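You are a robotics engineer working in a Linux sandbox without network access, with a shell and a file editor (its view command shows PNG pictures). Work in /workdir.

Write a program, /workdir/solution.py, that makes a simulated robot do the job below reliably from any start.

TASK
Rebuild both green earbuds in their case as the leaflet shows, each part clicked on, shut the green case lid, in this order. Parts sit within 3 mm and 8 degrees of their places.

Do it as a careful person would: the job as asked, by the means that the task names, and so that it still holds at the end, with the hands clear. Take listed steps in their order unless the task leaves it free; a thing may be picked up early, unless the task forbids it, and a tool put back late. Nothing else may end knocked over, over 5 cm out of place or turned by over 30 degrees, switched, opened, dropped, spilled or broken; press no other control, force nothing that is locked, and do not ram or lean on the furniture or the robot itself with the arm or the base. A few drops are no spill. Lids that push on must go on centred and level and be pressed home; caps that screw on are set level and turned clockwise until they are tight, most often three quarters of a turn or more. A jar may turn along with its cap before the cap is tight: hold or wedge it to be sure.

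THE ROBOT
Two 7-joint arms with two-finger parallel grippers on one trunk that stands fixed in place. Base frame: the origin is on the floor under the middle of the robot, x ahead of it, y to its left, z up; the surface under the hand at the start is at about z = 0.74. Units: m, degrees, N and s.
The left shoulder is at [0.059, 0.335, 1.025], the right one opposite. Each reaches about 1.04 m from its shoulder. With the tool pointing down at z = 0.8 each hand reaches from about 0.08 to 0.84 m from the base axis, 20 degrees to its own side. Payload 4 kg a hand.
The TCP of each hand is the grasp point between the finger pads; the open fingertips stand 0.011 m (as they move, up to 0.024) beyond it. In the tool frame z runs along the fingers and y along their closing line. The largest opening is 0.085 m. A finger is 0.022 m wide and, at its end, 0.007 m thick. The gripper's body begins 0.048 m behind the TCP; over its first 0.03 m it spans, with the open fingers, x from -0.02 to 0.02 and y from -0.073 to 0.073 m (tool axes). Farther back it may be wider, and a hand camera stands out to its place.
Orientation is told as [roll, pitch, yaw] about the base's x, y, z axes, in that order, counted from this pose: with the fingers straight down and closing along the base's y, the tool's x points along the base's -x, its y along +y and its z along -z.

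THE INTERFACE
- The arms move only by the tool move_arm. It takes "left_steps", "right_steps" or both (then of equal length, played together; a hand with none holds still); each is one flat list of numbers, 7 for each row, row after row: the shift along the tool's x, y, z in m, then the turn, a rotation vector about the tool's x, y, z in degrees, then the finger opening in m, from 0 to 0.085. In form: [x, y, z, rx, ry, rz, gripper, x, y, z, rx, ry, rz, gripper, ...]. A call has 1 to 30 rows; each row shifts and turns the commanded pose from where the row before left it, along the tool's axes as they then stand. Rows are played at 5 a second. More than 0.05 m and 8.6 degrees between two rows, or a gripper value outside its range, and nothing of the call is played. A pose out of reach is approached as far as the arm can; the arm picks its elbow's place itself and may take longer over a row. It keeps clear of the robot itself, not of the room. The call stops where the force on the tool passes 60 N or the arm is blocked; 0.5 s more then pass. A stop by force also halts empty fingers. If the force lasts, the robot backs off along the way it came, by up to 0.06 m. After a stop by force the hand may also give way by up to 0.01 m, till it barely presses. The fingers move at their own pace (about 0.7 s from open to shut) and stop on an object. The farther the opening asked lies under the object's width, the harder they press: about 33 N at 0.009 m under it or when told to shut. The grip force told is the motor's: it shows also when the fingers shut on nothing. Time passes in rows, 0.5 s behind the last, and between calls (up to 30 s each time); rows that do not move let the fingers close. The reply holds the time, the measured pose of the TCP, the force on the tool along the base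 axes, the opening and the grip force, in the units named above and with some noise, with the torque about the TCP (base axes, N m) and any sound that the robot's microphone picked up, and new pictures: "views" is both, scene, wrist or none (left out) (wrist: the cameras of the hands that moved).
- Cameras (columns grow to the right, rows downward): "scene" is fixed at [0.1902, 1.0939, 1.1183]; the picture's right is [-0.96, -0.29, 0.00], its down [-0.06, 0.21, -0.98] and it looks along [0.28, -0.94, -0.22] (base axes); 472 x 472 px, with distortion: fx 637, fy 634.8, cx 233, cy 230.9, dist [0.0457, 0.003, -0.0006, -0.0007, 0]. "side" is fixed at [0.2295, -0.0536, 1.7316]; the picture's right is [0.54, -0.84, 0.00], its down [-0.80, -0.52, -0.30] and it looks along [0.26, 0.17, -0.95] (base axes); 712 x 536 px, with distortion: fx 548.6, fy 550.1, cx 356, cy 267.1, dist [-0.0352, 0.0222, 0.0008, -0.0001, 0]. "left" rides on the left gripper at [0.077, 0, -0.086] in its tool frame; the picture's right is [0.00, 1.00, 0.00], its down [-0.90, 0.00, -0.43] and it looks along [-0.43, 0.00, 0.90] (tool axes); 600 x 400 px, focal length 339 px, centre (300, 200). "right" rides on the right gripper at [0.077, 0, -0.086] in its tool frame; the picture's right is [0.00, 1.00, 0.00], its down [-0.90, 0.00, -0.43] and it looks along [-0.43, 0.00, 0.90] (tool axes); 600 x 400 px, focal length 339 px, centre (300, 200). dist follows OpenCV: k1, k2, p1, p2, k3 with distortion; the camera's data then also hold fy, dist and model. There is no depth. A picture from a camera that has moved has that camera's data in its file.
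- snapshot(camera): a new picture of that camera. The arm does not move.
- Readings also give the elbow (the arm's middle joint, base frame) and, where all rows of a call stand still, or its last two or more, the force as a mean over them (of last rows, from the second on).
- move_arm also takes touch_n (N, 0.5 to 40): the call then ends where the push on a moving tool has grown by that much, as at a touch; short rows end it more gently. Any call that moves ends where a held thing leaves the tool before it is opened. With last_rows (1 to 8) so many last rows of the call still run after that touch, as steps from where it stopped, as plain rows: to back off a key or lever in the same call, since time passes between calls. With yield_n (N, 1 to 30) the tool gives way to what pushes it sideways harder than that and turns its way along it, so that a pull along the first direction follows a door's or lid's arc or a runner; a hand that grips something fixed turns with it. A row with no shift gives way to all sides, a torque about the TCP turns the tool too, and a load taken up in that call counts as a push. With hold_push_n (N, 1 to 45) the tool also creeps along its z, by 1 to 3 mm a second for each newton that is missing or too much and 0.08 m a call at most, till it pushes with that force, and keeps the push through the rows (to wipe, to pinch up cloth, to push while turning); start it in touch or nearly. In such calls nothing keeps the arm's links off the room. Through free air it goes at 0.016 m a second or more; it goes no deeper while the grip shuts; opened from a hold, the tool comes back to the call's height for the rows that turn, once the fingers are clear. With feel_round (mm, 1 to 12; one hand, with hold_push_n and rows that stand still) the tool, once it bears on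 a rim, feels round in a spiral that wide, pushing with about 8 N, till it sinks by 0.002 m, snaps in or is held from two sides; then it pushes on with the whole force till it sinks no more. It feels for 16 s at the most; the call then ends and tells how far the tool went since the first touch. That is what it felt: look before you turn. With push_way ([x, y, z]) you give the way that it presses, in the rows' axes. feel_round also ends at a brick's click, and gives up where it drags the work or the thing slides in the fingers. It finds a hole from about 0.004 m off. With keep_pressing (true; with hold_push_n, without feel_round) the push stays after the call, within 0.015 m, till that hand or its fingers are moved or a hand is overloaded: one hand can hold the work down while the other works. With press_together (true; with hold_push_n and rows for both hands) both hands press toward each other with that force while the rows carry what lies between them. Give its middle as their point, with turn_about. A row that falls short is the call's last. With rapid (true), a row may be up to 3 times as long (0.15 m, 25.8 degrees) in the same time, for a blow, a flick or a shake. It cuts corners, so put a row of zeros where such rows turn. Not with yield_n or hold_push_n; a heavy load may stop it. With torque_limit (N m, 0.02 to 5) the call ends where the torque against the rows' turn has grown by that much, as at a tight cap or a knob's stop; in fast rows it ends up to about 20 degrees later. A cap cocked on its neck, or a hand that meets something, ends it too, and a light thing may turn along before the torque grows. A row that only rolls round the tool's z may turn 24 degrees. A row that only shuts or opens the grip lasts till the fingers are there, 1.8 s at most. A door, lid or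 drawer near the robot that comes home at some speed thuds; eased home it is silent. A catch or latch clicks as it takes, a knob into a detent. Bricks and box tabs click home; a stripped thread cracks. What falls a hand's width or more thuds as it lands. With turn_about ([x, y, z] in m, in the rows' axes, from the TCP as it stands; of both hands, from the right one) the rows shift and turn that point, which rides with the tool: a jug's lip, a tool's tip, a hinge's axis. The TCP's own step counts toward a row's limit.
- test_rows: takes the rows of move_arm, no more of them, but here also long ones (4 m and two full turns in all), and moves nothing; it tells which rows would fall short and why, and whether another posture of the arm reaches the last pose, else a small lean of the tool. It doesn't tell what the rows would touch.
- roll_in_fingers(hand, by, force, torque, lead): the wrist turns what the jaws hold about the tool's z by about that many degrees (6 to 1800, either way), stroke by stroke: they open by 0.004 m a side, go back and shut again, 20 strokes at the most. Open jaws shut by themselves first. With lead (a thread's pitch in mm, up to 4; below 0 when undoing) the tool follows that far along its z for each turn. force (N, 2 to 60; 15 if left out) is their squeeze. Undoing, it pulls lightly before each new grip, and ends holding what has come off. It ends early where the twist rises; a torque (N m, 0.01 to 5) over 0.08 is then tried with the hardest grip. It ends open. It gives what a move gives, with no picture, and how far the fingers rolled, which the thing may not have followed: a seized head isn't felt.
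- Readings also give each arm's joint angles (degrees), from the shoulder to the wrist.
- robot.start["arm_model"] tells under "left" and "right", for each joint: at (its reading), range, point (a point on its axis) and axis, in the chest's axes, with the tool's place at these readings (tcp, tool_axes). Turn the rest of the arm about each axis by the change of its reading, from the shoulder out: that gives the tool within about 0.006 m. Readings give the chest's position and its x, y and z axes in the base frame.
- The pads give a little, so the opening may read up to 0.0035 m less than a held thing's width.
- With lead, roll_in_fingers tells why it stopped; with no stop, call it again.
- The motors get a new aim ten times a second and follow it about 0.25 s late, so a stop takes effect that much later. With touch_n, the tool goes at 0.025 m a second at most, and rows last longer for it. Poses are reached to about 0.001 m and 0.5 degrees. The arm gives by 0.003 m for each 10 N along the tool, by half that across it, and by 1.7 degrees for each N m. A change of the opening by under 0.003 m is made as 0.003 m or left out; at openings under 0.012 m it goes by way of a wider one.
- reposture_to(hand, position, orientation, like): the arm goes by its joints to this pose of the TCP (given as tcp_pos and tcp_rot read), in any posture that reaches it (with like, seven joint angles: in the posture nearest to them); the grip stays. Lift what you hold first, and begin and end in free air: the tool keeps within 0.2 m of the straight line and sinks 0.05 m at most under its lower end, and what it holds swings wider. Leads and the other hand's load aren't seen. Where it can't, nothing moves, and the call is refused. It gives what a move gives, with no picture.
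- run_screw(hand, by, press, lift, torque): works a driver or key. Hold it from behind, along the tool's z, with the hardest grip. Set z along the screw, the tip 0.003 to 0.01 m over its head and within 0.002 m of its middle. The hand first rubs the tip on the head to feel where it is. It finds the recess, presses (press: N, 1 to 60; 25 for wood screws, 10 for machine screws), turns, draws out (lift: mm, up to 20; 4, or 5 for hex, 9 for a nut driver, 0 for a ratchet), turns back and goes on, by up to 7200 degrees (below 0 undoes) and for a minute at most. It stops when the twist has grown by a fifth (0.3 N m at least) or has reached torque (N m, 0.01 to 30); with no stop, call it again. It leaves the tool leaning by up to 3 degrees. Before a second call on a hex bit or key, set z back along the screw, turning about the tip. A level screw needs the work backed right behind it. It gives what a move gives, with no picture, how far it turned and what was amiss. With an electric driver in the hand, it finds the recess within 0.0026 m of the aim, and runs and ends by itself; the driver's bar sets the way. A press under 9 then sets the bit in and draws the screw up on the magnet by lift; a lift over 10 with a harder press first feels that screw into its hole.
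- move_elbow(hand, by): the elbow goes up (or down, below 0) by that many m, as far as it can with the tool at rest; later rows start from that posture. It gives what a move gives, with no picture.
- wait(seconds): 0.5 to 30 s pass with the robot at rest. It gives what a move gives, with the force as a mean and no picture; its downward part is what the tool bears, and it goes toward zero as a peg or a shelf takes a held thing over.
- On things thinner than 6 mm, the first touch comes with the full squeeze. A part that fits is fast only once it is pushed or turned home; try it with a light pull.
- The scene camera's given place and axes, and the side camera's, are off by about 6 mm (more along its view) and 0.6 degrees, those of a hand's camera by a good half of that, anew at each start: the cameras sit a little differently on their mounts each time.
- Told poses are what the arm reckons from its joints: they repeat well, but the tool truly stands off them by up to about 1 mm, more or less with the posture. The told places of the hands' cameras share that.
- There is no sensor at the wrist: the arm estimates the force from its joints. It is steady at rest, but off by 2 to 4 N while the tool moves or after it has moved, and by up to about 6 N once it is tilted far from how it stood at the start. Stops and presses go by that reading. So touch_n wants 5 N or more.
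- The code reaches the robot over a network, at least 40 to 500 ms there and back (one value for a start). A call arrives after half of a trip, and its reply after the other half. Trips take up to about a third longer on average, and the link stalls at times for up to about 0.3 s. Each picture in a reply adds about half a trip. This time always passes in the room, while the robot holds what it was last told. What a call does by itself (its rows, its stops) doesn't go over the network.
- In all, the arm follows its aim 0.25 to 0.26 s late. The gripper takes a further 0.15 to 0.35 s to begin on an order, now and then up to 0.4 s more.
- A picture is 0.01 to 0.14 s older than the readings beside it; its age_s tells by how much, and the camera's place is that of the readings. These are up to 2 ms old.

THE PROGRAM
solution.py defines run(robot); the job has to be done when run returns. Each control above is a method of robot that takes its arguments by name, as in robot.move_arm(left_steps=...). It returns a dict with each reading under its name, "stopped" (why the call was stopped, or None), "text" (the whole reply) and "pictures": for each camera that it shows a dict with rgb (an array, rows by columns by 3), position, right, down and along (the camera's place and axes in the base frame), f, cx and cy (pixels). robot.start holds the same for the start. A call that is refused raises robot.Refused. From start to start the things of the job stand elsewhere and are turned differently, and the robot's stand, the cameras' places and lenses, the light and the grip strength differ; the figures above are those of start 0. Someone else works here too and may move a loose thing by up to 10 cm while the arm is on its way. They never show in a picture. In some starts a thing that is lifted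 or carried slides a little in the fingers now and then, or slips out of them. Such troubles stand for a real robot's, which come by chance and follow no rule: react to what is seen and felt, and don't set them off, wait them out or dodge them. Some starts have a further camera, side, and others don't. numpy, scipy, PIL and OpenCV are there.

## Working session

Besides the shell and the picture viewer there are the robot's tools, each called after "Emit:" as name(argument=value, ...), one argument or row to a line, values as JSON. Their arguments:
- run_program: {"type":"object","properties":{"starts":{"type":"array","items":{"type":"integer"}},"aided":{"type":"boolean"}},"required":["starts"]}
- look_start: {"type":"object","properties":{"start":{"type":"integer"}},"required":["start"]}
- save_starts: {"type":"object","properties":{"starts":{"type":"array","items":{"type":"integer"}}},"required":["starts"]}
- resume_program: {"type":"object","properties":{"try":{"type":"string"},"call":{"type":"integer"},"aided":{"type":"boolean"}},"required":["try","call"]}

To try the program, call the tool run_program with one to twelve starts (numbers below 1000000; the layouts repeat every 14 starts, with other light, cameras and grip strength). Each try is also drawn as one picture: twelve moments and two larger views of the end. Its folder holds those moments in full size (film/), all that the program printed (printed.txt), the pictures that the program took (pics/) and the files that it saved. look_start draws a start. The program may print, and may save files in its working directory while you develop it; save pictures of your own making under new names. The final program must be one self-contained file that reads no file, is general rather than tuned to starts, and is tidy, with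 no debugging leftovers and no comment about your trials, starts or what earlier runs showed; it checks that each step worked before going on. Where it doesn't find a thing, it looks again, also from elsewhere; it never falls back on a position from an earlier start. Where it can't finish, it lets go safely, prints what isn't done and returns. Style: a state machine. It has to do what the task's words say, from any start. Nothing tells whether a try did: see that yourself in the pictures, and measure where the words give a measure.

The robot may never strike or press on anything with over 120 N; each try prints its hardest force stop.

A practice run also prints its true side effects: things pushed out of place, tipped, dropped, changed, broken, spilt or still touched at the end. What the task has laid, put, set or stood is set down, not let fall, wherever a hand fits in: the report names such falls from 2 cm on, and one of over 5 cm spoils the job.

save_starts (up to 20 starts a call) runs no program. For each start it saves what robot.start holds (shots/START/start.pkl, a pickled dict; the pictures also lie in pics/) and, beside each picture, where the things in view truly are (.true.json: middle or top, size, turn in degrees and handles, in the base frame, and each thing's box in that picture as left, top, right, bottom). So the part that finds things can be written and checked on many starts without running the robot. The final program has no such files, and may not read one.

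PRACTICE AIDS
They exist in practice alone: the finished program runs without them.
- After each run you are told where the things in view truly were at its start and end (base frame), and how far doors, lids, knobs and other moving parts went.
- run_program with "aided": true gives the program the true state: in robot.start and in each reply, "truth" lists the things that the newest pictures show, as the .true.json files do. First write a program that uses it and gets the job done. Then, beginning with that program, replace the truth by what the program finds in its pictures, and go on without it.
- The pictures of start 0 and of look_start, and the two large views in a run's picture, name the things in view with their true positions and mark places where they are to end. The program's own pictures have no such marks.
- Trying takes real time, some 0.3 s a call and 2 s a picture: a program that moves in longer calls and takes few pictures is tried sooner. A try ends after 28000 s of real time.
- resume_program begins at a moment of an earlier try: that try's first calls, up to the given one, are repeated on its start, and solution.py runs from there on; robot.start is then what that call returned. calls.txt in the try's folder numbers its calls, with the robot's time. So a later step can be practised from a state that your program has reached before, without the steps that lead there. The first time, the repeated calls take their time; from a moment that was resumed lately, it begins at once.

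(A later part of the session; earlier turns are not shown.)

```bash
cd /workdir && cat src/e_job.py | tail -n +301
```

```text
                hand.settle(pose_at([*pose[:2], level + grip.lift], *pose[3:]), across=0.5, along=0.3)
            elif part.kind is not BOARD:
                hand.ease()
        hand.jaws(grip.squeeze)
        if not hand.holds() or self.release is None and hand.opening < grip.squeeze:
            raise Setback(f'the fingers missed the {part.kind.name}')
        miss = (pose - hand.pose)[:3] @ hand.axes * [1, 0, 1]
        self.grip = grip._replace(held=Frame(grip.held.place + miss, grip.held.axes))
        hand.go(shifted(hand.pose, 12 * UP), step=4.0)
        if not hand.holds():
            raise Setback(f'the {part.kind.name} slipped from the fingers')
        return self.bring if self.release is None else self.set_down

    def set_down(self):
        """Stands the held part on an open spot."""
        hand, grip = self.hand, self.grip
        self.reach(shifted(self.release, 9 * UP))
        hand.touch(9)
        hand.ease()
        frame = tool_at(hand.pose).carrying(grip.held)
        hand.jaws(grip.opening + 2)
        self.grip = None
        self.note(self.part._replace(frame=frame))
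        hand.go(shifted(hand.pose, 22 * UP), step=6.0)
        return self.inspect if self.doubtful else self.study

    # ------------------------------------------------------------------------------ putting it in

    def bring(self):
        """Carries the part to the front of the case and checks how it sits in the fingers."""
        hand, (kind, well) = self.hand, self.steps[0]
        pose = showing_pose(hand, kind, self.grip.held, self.bench, self.bench.relief(without=self.part))
        if pose is not None and self.travel(pose):
            slide = slide_in_fingers(self.look(), kind, self.grip.held).mean()
            if not hand.holds() or abs(slide) > 1.8 and self.setbacks < 4:
                raise Setback(f'the {kind.name} has slid in the fingers')
        self.reach(self.gate(well, kind.recipe.pitch))
        return self.insert

    def measure_case(self, well, pitch=0.0):
        hand, bench = self.hand, self.bench
        place = bench.case.out([-80, well, 0]) - attitude(bench.case.yaw, pitch) @ hand.lens_place
        hand.go(pose_at([*place[:2], BENCH + CARRY + 2], bench.case.yaw, pitch), step=20.0)
        case, share = fit_outline([Shot(hand)], CASE_RING, bench.case, (4, 3, 2, 2), CASE_RING[:, 0] < 20)
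        if share < 0.45:
            raise Setback("the case's rim does not show clearly")
        bench.case = case

    def lower_in(self):
        """Lowers the held part until it rests lightly in its seat; gives the height at which it does."""
        hand, (kind, well) = self.hand, self.steps[0]
        hand.go(at_least(hand.pose, BENCH + CARRY), step=6.0)
        self.measure_case(well, kind.recipe.pitch)
        seated = seating_pose(kind, well, self.bench.case, self.grip.held.place)
        hand.go(at_least(seated, hand.pose[2]), shifted(seated, 6 * UP), step=10.0)
        hand.settle(shifted(seated, 6 * UP), across=0.25, along=0.8)
        hand.touch(6)
        if not hand.dab(seated[2] + kind.recipe.proud):
            raise Setback(f'the {kind.name} does not find its seat')
        return hand.pose[2]

    def insert(self):
        """Pushes the part into its seat as far as the fingers can follow.

        A matched part is first tried on both earbuds: on its own one, it rests higher, on the catch.
        """
        hand, kind = self.hand, self.part.kind
        height = self.lower_in()
        if kind in MATCHED and self.steps[1][0] is kind and hand.clicks < 1:
            self.steps[:2] = self.steps[1::-1]
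            if self.lower_in() < height and hand.clicks < 1:
                self.steps[:2] = self.steps[1::-1]
                self.lower_in()
        hand.press(kind.recipe.push)
        return self.let_go

    def let_go(self):
        hand = self.hand
        hand.ease()
        hand.jaws(self.part.kind.recipe.release)
        self.grip = None
        self.note(self.part._replace(frame=seat_of(*self.steps[0], self.bench.case)))
        hand.go(at_least(hand.pose, BENCH + CARRY), step=6.0)
        return self.confirm if hand.clicks > 0 else self.press_home

    def come_down_on(self, pose):
        """Brings the shut fingers to bear lightly on something in the case."""
        hand = self.hand
        hand.jaws(0)
        hand.go(at_least(hand.pose, BENCH + CARRY + 2), at_least(pose, BENCH + CARRY + 2), shifted(pose, 5 * UP), step=10.0)
        hand.settle(shifted(pose, 5 * UP), across=0.6, along=0.8)
        hand.touch(5)

    def press_on(self, part, force):
        """Presses on a part in the case, unless it stands too high; gives its height over home."""
        hand, kind = self.hand, part.kind
        pose = pose_at(part.frame.out([-9 * (kind is BODY), 0, kind.size[2]]), part.frame.yaw)
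        self.come_down_on(pose)
        if hand.pose[2] < pose[2] + 2:
            hand.press(force)
        height = hand.pose[2] - pose[2]
        hand.go(at_least(hand.pose, BENCH + CARRY), step=6.0)
        return height

    def press_home(self):
        kind = self.part.kind
        height = self.press_on(self.part, 4 if kind is BODY else 24)
        if self.hand.clicks > 0 or kind is BODY and -2.7 < height < 0.2:
            return self.confirm
        self.pressed = True
        raise Setback(f'the {kind.name} did not go home')

    def confirm(self):
        _, well = self.steps.pop(0)
        self.bench.built.append(self.part)
        self.note(None)
        self.hand.clicks = self.states = self.setbacks = self.moves = self.searches = 0
        self.records, self.failed_grips, self.pressed = [], [], False
        self.hand.go(self.gate(well), step=20.0)
        return self.record_case if self.steps else self.shut_lid

    def shut_lid(self):
        """Pushes the lid over from behind until its catch clicks."""
        self.take_over(min(self.hands, key=lambda hand: np.linalg.norm(hand.shoulder - self.bench.case.place)))
        hand = self.hand
        behind, *arc = lid_poses(hand, self.bench.case)
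        self.reach(self.gate(0))
        hand.jaws(0)
        hand.go(at_least(hand.pose, OVER_LID), at_least(behind, OVER_LID), behind)
        hand.clicks = 0
        for pose in arc:
            hand.play(hand.rows([pose], 4.0), touch_n=12)
        hand.touch(8)
        hand.press(10)
        height = hand.pose[2] - RIM_TOP - LID_DEPTH
        hand.go(at_least(hand.pose, OVER_LID), step=10.0)
        if hand.clicks < 1 or abs(height) > 1.5:
            raise Setback('the lid did not click shut')
        self.lid_shut = True
        return self.finish

    # ----------------------------------------------------------------------------- after setbacks

    def recover(self):
        hand = self.hand
        hand.ease()
        self.doubtful = True
        if self.grip and hand.holds():
            return self.let_go if hand.clicks > 0 else self.put_aside
        self.grip = None
        if hand.asked < 20:
            hand.jaws(hand.opening + 4)
        hand.go(at_least(hand.pose, BENCH + CARRY), step=8.0)
        if not self.bench:
            return self.wake
        return self.calibrate if len(self.mats) < 2 else self.inspect if self.steps else self.shut_lid

    def inspect(self):
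        """Looks whether the part that is due lies in or by the case; otherwise has the bench searched."""
        self.doubtful = False
        if len(self.records) < 2:
            return self.survey
        self.take_over(self.recorder)
        kind, case = self.steps[0][0], self.bench.case
        shots = [self.look(kind.mark == GREEN).compare(record) for pose, record in self.records if self.travel(pose, 10)]
        part = shots and find_fallen(kind, shots, case, self.bench.relief(without=self.part), self.chance)
        if not part or part.score < (25 if kind.mark == GREEN else 5):
            return self.survey
        self.note(right_side_up(part, shots) if kind is BODY else part)
        self.upright = False
        for step in [step for step in self.steps if step[0] is kind]:
            seat = seat_of(*step, case)
            slidable = kind is BODY and self.setbacks % 3 and lies_at(self.part, seat, (24, 8, 6), 25)
            if slidable or lies_at(self.part, seat, (2.2, 2.2, 3), 8):
                self.steps.sort(key=lambda other: other != step)
                self.reach(self.gate(step[1]))
                if slidable:
                    return self.slide_in
                self.note(part._replace(frame=seat))
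                return self.take_out if self.pressed or kind in MATCHED else self.press_home
        return self.plan if self.bench.is_in_case(part) else self.study

    def slide_in(self):
        """Draws a body that lies beside its well into it, with the shut fingers on its head."""
        hand, seat = self.hand, seat_of(*self.steps[0], self.bench.case)
        start, end = (pose_at(frame.out([HEAD_X - STEM_X, 0, BODY.size[2]]), frame.yaw) for frame in (self.part.frame, seat))
        self.come_down_on(start)
        hand.drag(end)
        for x, y in ((1, 1), (1, -1), (-1, -1), (-1, 1), (1, 1), (0, 0)):
            if hand.pose[2] > end[2] + 0.3 or self.pressed:
                hand.drag(end + [1.6 * x, 1.6 * y, 0, 4 * y, 0])
        hand.go(at_least(hand.pose, BENCH + CARRY), step=6.0)
        self.note(self.part._replace(frame=seat))
        return self.press_home

    def put_aside(self):
        hand, grip = self.hand, self.grip
        hand.go(at_least(hand.pose, BENCH + CARRY), step=8.0)
        spots = release_poses(hand, self.part.kind, grip.held, grip.pose[4], self.bench, self.bench.relief(without=self.part))
        if not spots:
            raise Setback('there is no open spot within reach')
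        self.release = spots[0]
        return self.set_down

    def take_out(self):
        """Lifts a part that has not gone home out of the case again."""
        hand, (kind, well) = self.hand, self.steps[0]
        pose, recipe = seating_pose(kind, well, self.bench.case), kind.recipe
        self.pressed = False
        hand.jaws(recipe.release)
        hand.go(at_least(pose, BENCH + CARRY), shifted(pose, 8 * UP), step=10.0)
        hand.settle(shifted(pose, 8 * UP), along=0.8)
        hand.sink(8, 8, touch_n=6)
        hand.ease()
        hand.jaws(recipe.squeeze)
        if not hand.holds():
            raise Setback(f'the fingers missed the {kind.name}')
        self.grip = Grip(hand, pose, recipe.opening, recipe.squeeze, None, 0, tool_at(pose).seeing(self.part.frame))
        return self.put_aside

    def reseat(self):
        """Presses on the topmost built parts, the nearest to the last work first, until what came loose has clicked again."""
        seat = seat_of(*self.steps[0], self.bench.case)
        tops = {(part.kind.seat[0], self.bench.case.into(part.frame.place)[1] > 0): part
                for part in self.bench.built if part.kind is not BODY}
        self.take_over(self.recorder)
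        self.reach(self.gate(0))
        self.hand.clicks += 1
        for part in sorted(tops.values(), key=lambda part: np.linalg.norm(part.frame.place - seat.place)):
            if self.hand.clicks < 1:
                self.press_on(part, part.kind.recipe.push + 6)
        if self.hand.clicks < 1:
            print('A part was heard to come loose, and not to click again.')
        self.hand.clicks = 0
        return self.choose

    def finish(self):
        """Lets go of whatever is still held, on the ground under it, and takes the hand away."""
        hand = self.hand
        if self.grip and hand.holds():
            hand.touch(hand.pose[2] - BENCH)
        self.grip = None
        hand.jaws(min(hand.opening + 8, WIDE_OPEN))
        self.park()


def run(robot):
    Job(robot).run()
```

```bash
cd /workdir && cat src/d_plan.py
```

```text
# -------------------------------------------------------------------------------------- planning

CARRY = 38.0                # height of the fingertips over the bench on the way
GATE = np.array([-75.0, 0.0, CARRY])    # in front of the case, in its frame
OVER_LID = BENCH + 92
LID_ANGLES = (LID_OPEN, 90, 75, 60, 45, 30, 20, 10, 5)
WIDE_BERTH, CLOSE_BERTH = 7, 4
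SIDESTEPS = [np.zeros(3)] + [spin('z', yaw) @ [reach, 0, 0] for reach in (6, 13) for yaw in range(0, 360, 45)]
PITCHES = (-44, -35, -22, -12, 0, 12, 22, 35, 48, 56, 62)

Grip = namedtuple('Grip', 'hand pose opening squeeze floor lift held')


@lru_cache(64)
def hand_points(opening, fingers=True):
    """The hand as a stack of level slices, in the tool's frame."""
    half = opening / 2
    slices = [(0, -11, 11, half + 7), (4, -11, 11, half + 13), (18, -11, 11, half + 14)] * fingers
    slices += [(33, -13, 13, half + 20), (47, -15, 15, half + 31), (68, -20, 20, max(half + 31, 55)), (88, -20, 20, 71),
               (98, 30, 95, 48), (102, -46, 46, 66), (103, -58, -46, 22), (150, -58, 95, 55), (220, -50, 50, 50)]
    return np.array([(x, y, -height) for height, low, high, side in slices
                     for x in np.linspace(low, high, int((high - low) / 9) + 2)
                     for y in np.linspace(-side, side, int(side / 4.5) + 2)])


@lru_cache(64)
def pad_points(width, opening):
    """The ends and edges of both fingers, all the way from open to shut on a part, in the tool's frame."""
    points = []
    for start, half_width, inner, outer in ((0, PAD_HALF, width / 2, PAD_THICK), (4, 9.5, opening / 2 + PAD_THICK, FINGER_THICK)):
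        profile = [(x, start) for x in np.linspace(-half_width, half_width, 15)]
        profile += list(product((-half_width, half_width), np.arange(start + 1.5, 33, 2.2)))
        points += [(x, side * y, -height) for x, height in profile for side in (-1, 1)
                   for y in np.arange(opening / 2 + outer, inner, -1.6)]
    return np.array(points)


def keeps_off(relief, points, margin):
    return np.all(points[..., 2] > relief.under(points, margin) + margin, axis=-1)


def is_clear(relief, cloud, pose, margin=WIDE_BERTH):
    return keeps_off(relief, tool_at(pose).out(cloud), margin)


def find_route(hand, start, goal, cloud, relief, case):
    """Poses that lead up from start, clear of everything and as low as may be, to a pose over the goal."""
    corners = case.out([(-80, 0, 0), (-80, 95, 0), (-80, -95, 0), (15, 105, 0), (15, -105, 0), (100, 105, 0), (100, -105, 0)])
    legs = {}

    def passable(a, b, margin):
        key = (*a, *b, margin)
        if key not in legs:
            legs[key] = all((hand.reaches(pose) or np.linalg.norm((pose - start)[:2]) < 40) and is_clear(relief, cloud, pose, margin)
                            for pose in [a, b] + between(a, b, 8.0))
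        return legs[key]

    for rise, margin in [*product((CARRY, 48), (WIDE_BERTH, CLOSE_BERTH)), *product((65, 90, 130, 185), (WIDE_BERTH,))]:
        height = BENCH + rise
        firsts = [shifted(at_least(start, height), sidestep) for sidestep in SIDESTEPS]
        first, last = next((pose for pose in firsts if is_clear(relief, cloud, pose, margin)), firsts[0]), at_least(goal, height)
        early, late = ([pose_at([*corner[:2], height], *end[3:]) for corner in corners] for end in (start, goal))
        detours = [[early[a], late[a], late[b]] for a, b in product(range(len(corners)), repeat=2)]
        detours += [[early[a], early[b], late[b]] for a, b in product(range(len(corners)), repeat=2) if a != b]
        routes = [np.array([first, *detour, last]) for detour in [[]] + detours]
        for route in sorted(routes, key=lambda route: np.linalg.norm(np.diff(route[:, :3], axis=0), axis=1).sum()):
            if all(passable(a, b, margin) for a, b in zip(route, route[1:])):
                return [route[0]] + [b for a, b in zip(route, route[1:]) if np.abs(a - b).max() > 0.1]
    return None


def lens_over(hand, place, relief=None):
    """A pose that brings the camera to this place, leaning no more than the arm's reach asks."""
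    for pitch in (0, -10, -20, -30):
        pose = pose_at(place - attitude(0, pitch) @ hand.lens_place, 0, pitch)
        if hand.reaches(pose) and (relief is None or is_clear(relief, hand_points(WIDE_OPEN), pose)):
            return pose
    return None


def look_poses(hand, part, relief):
    """Poses from which the camera sees a part, the best first, each with its line of sight."""
    point, cloud, options = middle_of(part), hand_points(WIDE_OPEN), []
    spots = part.frame.out(part.kind.middle + np.outer([-0.45, 0, 0.45], [part.kind.size[0], 0, 0]))
    for yaw, pitch, distance, pixel in product(hand.sign * np.array([0, 45, 90, 135, 180, 270]), (0, -12, -25),
                                               (158, 205, 265), ((155, 85), (445, 85), (300, 240))):
        axes = attitude(yaw, pitch)
        sight = axes @ hand.lens_axes @ unit(np.append(pixel - CENTRE, FOCUS))
        pose = pose_at(point - distance * sight - axes @ hand.lens_place, yaw, pitch)
        if hand.reaches(pose) and is_clear(relief, cloud, pose):
            rays = spots[:, None] - np.arange(1.0, 110)[:, None] * sight
            blocked = (relief.under(rays, 0) > rays[..., 2] + 1).any(1).mean()
            slant = np.degrees(np.arccos(-sight[2]))
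            if blocked < 0.7:
                options.append((distance / 50 + abs(yaw) / 50 - pitch / 12 + max(0, slant - 35) / 6 + 5 * blocked, pose, sight))
    return [option[1:] for option in sorted(options, key=lambda option: option[0])]


def can_see(hand, part, relief):
    """Whether this hand's camera can look at the part from two sides."""
    sights = [sight for _, sight in look_poses(hand, part, relief)]
    return any(sights[0] @ sight < 0.9 for sight in sights)


def grip_point(kind):
    """Where in the tool's frame a part's origin is when it is held by its recipe."""
    return np.array([PAD_HALF if kind.recipe.pitch else 0.0, 0.0, kind.recipe.lift])


def seat_of(kind, well, case):
    return Frame(case.out([kind.seat[0], well, kind.seat[1]]), case.axes)


def lies_at(part, seat, reach, turn):
    """Whether a part lies about level, within this reach and turn of the seat."""
    kind, offset = part.kind, seat.seeing(part.frame)
    return (np.all(np.abs(offset.place) < reach) and offset.tilt < turn + 4
            and (kind.round or abs(wrap(offset.yaw, kind.symmetry)) < turn))


def seating_pose(kind, well, case, held=None):
    """The pose at which the hand holds a part in its seat."""
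    offset = attitude(case.yaw, kind.recipe.pitch) @ (grip_point(kind) if held is None else held)
    return pose_at(seat_of(kind, well, case).place - offset, case.yaw, kind.recipe.pitch)


def serves_case(hand, kind, case):
    return all(hand.reaches(shifted(seating_pose(kind, well, case), [4, 0, 30])) for well in WELLS)


def recipe_grips(hand, part, relief):
    """The grips with which an upright part can go straight into its seat, the best first."""
    kind, recipe, floor = part.kind, part.kind.recipe, part.frame.place[2]
    yaws = np.arange(0, 360, 15.0) if kind.round else part.frame.yaw + np.arange(0, 360, kind.symmetry)
    options = []
    for yaw, narrowing in product(hand.own_yaw(yaws), (0, 2.5)):
        opening = max(recipe.opening - narrowing, 12)
        pose = pose_at(part.frame.place - attitude(yaw, recipe.pitch) @ grip_point(kind), yaw, recipe.pitch)
        pads = tool_at(shifted(pose, -recipe.lift * UP)).out(pad_points(recipe.squeeze + 2, opening))
        room = [margin for margin in (1, 2, 4) if np.all(relief.under(pads, margin) < np.maximum(pads[:, 2] - 0.7, floor + 0.1))]
        if room and hand.reaches(pose) and is_clear(relief, hand_points(opening, False), pose, CLOSE_BERTH):
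            level = Frame(part.frame.place, spin('z', yaw))
            grip = Grip(hand, pose, opening, recipe.squeeze, floor, recipe.lift, tool_at(pose).seeing(level))
            options.append((abs(yaw) / 90 + narrowing / 2 - len(room), grip))
    return [grip for _, grip in sorted(options, key=lambda option: option[0])]


def holds_on(part):
    """Ways to close the fingers on a part: their heading, the points between them, and how far they will turn it."""
    kind, lean = part.kind, part.frame.axes[:, 2]
    all_round = np.arange(0, 360, 7.5 if kind is BODY else 15.0)
    if kind.round:
        yaws = np.degrees(np.arctan2(lean[1], lean[0])) + np.array([0, 180]) if 12 < part.frame.tilt < 168 else all_round
        return [(yaw, kind.handle, 0) for yaw in yaws]
    holds = [(part.frame.yaw + turn + twist, kind.handle, twist) for turn in (0, 180) for twist in (0, -15, 15, -30, 30)]
    if kind is BODY:
        return holds + [(yaw, ~kind.handle, 0) for yaw in all_round]
    return holds + [(part.frame.yaw + turn, kind.handle, 0) for turn in (90, 270)]


def flanks_of(points, yaw):
    """Where the two pads meet these points; a short flank counts only with its middle."""
    across, ahead = attitude(yaw)[:, 1], attitude(yaw)[:, 0]
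    flanks = [points[side * points @ across > (side * points @ across).max() - 0.5] for side in (-1, 1)]
    return [flank - (np.ptp(flank @ ahead) < 10) * np.outer((flank - flank.mean(0)) @ ahead, ahead) for flank in flanks]


def best_release(part, pose):
    """The lean at which to set a part down that was taken at this pose, and how far it is from ideal."""
    kind, held, options = part.kind, tool_at(pose).seeing(part.frame), []
    for pitch in PITCHES:
        frame = Frame(np.zeros(3), attitude(0, pitch)).carrying(held)
        drop = frame.out(kind.hull)[:, 2].min() + PAD_HALF * abs(np.sin(np.radians(pitch)))
        footing = np.ptp(kind.hull[:, :2] @ unit(frame.axes[2, :2] + 1e-6))
        toppling = np.degrees(np.arctan2(footing, kind.size[2]))
        flaw = np.interp(frame.tilt, (0, toppling - 25, toppling - 5, toppling + 5, 180), (0, 0.3, 1.2, 6, 8))
        if toppling < 70:
            flaw = min(flaw, 3 + 0.1 * abs(frame.tilt - kind.rolls[1]))
        options.append((flaw + np.interp(drop, (1, 9, 18, 21), (0, 1.8, 2.8, 9)) + 0.006 * abs(pitch), pitch))
    return min(options)


def moving_grips(hand, part, relief):
    """Grips for taking a part, however it lies, to an open spot: (worth, grip, lean for setting it down)."""
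    return [option for yaw, handle, twist in holds_on(part) for option in grips_along(hand, part, relief, hand.own_yaw(yaw), handle, twist)]


def grips_along(hand, part, relief, yaw, handle, twist):
    """Slides the pads along one heading at every lean, each time as low as they can go, and rates their hold."""
    kind, across = part.kind, attitude(yaw)[:, 1]
    floor = relief.under(part.frame.out(kind.hull), 0).min()
    relief = relief.plus(part.frame.out(kind.points[~handle])) if kind is BODY else relief
    span = np.ptp(part.frame.out(kind.points[handle]) @ across)
    axes = spin('z', twist) @ part.frame.axes
    part = part._replace(frame=Frame(part.frame.place, axes))
    flanks = flanks_of(part.frame.out(kind.points[handle]), yaw)
    near, far = (flank.mean(0) for flank in flanks)
    width = np.ptp(kind.points[handle], axis=0)[np.argmax(np.abs(across @ axes))]
    squeeze = width - (4.5 if kind is EAR_TIP else 3.2 if width > 8 else 1.3)
    handicap = 0.03 * abs(twist) + 3 * max(0, abs(far - near)[2] / width - 0.3)
    places = (near + far) / 2 * [1, 1, 0] + np.outer(np.arange(-21, 21.1, 1.5), attitude(yaw)[:, 0])
    for pitch, (slack, margin, price) in product(PITCHES, ((8, 2, 0.0), (7, 1, 0.5), (4.5, 1, 1.1))):
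        if kind is BOARD and pitch == 0 or twist and abs(pitch) > 25:
            continue
        axes, opening = attitude(yaw, pitch), span + slack
        pads = places[:, None] + pad_points(width, opening) @ axes.T
        under, lift = relief.under(pads, margin), min(kind.recipe.lift, 1.3 if pitch else np.inf)
        least = floor + lift - pads[0, :, 2].min()
        heights = np.maximum((under + 0.7 * (under > floor + 0.1) - pads[..., 2]).max(1), least)
        tips = places + heights[:, None] * UP
        inside = [np.minimum(-seen[..., 2], PAD_HALF - np.abs(seen[..., 0])) for seen in ((flank - tips[:, None]) @ axes for flank in flanks)]
        depth, cover = np.minimum(*[side.max(1) for side in inside]), np.minimum(*[(side > 0).mean(1) for side in inside])
        worths = np.minimum(depth, 3) + cover - price - handicap - (0.006 + 0.012 * (width < 8)) * abs(pitch)
        fitting = np.flatnonzero(depth > 0.8)
        fitting = fitting[keeps_off(relief, tips[fitting, None] + hand_points(opening, False) @ axes.T, CLOSE_BERTH)]
        for i in fitting[np.argsort(-worths[fitting])][:12:2]:
            pose = pose_at(tips[i], yaw, pitch)
            if hand.reaches(pose):
                flaw, release = best_release(part, pose)
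                touches = floor if heights[i] < least + 0.05 else None
                yield worths[i] - flaw, Grip(hand, pose, opening, squeeze, touches, lift, tool_at(pose).seeing(part.frame)), release


def sweeps(hand, part, relief, case):
    """Strokes in which the shut fingers bear on the part alone and draw it away from the case's middle, the best first."""
    hull = part.frame.out(part.kind.hull)
    top = hull[hull[:, 2] > hull[:, 2].max() - 0.7].mean(0)
    x, y, _ = case.into(middle_of(part))
    way = case.axes @ ([0, 13 * np.sign(y), 0] if abs(y) > 18 else [15 * np.sign(x - HINGE[0]), 0, 0])
    options = []
    for yaw, along, across in product(hand.own_yaw(case.yaw + np.arange(0, 360, 90)), (-8, -4, 0, 4, 8), (-4.5, -2, 0, 2, 4.5)):
        start = pose_at(top + attitude(yaw) @ [along, across, 0], yaw)
        pads = tool_at(start).out(pad_points(0, 0))
        crowding = (relief.under(pads, 1) - pads[:, 2]).max()
        if crowding < 0.5 and hand.reaches(start) and is_clear(relief, hand_points(0, False), start, CLOSE_BERTH):
            options.append((max(crowding, -2) + 0.05 * np.hypot(along, 2 * across) + abs(yaw) / 200, start))
    return [(start, shifted(start, way)) for _, start in sorted(options, key=lambda option: option[0])]


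def open_spots(bench, relief, room):
    """Places with an even floor all round them, the handiest first."""
    heights = relief.plus(bench.mat.out(PRINTS[0] + UP)).widened[0]
    spots = []
    for floor in (MAT_TOP, BENCH):
        clearing = cv2.distanceTransform((np.abs(heights - floor) < 0.1).astype(np.uint8), cv2.DIST_L2, 5)
        for x, y in product(range(-180, 1, 10), range(-160, 161, 10)):
            spot = bench.case.out([x, y, floor - BENCH])
            if clearing[relief.cells(spot)] > room:
                cost = np.hypot(x - GATE[0], y) / 100 + 1.2 * (floor == BENCH) - min(clearing[relief.cells(spot)], 36) / 25
                spots.append((cost, spot))
    return [spot for _, spot in sorted(spots, key=lambda spot: spot[0])]


def showing_pose(hand, kind, held, bench, relief):
    """A pose near the case in which both ends of the held part show against the bare mat, if there is one."""
    marked = relief.plus(bench.mat.out(PRINTS[0] + UP))
    for x, y in sorted(product(range(-110, -39, 5), range(-150, 151, 10)), key=lambda spot: np.hypot(spot[0] - GATE[0], spot[1])):
        pose = pose_at(bench.case.out([x, y, CARRY]), bench.case.yaw, kind.recipe.pitch)
        lens = tool_at(pose).carrying(Frame(hand.lens_place, hand.lens_axes))
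        rays = end_lines(kind, tool_at(pose).carrying(held), lens)[:, len(END_REACH) // 4::5] - lens.place
        behind = lens.place + rays * (MAT_TOP - lens.place[2]) / rays[..., 2:]
        bare = np.all(marked.under(behind, 4) == MAT_TOP) and np.all(marked.under(behind, 0) == MAT_TOP)
        if bare and hand.reaches(pose) and is_clear(relief, hand_points(20), pose):
            return pose
    return None


def release_poses(hand, kind, held, pitch, bench, relief):
    """Poses that set a held part down on an open spot, handy for taking it again, the best first."""
    cloud, options, spots = hand_points(34, False), [], []
    for spot in open_spots(bench, relief, max(23.5, kind.size[0] / 2 + 6)):
        if len(spots) < 8 and all(np.linalg.norm(spot - other) > 25 for other in spots):
            spots.append(spot)
    for (rank, spot), yaw in product(enumerate(spots), hand.own_yaw(np.arange(0, 360, 30.0))):
        frame = Frame(np.zeros(3), attitude(yaw, pitch)).carrying(held)
        lowest_point = min(frame.out(kind.hull)[:, 2].min(), -PAD_HALF * abs(np.sin(np.radians(pitch))))
        pose = pose_at(spot - [*frame.out(kind.middle)[:2], lowest_point], yaw, pitch)
        heading = 0 if kind.round else wrap(frame.yaw, kind.symmetry)
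        if hand.reaches(pose) and is_clear(relief, cloud, pose, CLOSE_BERTH):
            options.append((rank / 3 + abs(heading) / 60 + abs(yaw) / 400, pose))
    return [pose for _, pose in sorted(options, key=lambda option: option[0])]


def lid_poses(hand, case):
    """Poses that bring the edge of the shut fingertips behind the open lid, and then follow it down.

    They begin with as much of a lean as the arm's reach asks, and end upright.
    """
    def pushing(angle, gap, pitch):
        edge = case.out(spin('y', angle) @ [-48, 0, LID_DEPTH + gap] + HINGE)
        return pose_at(edge - PAD_HALF * attitude(case.yaw, pitch)[:, 0], case.yaw, pitch)

    for lean in (0, -8, -16, -24, -32):
        poses = [pushing(LID_OPEN, 17, lean)] + [pushing(angle, 1, lean * angle / LID_OPEN) for angle in LID_ANGLES]
        if all(hand.reaches(at_least(pose, OVER_LID)) for pose in poses):
            return poses
    raise Setback('the lid is out of reach')
```

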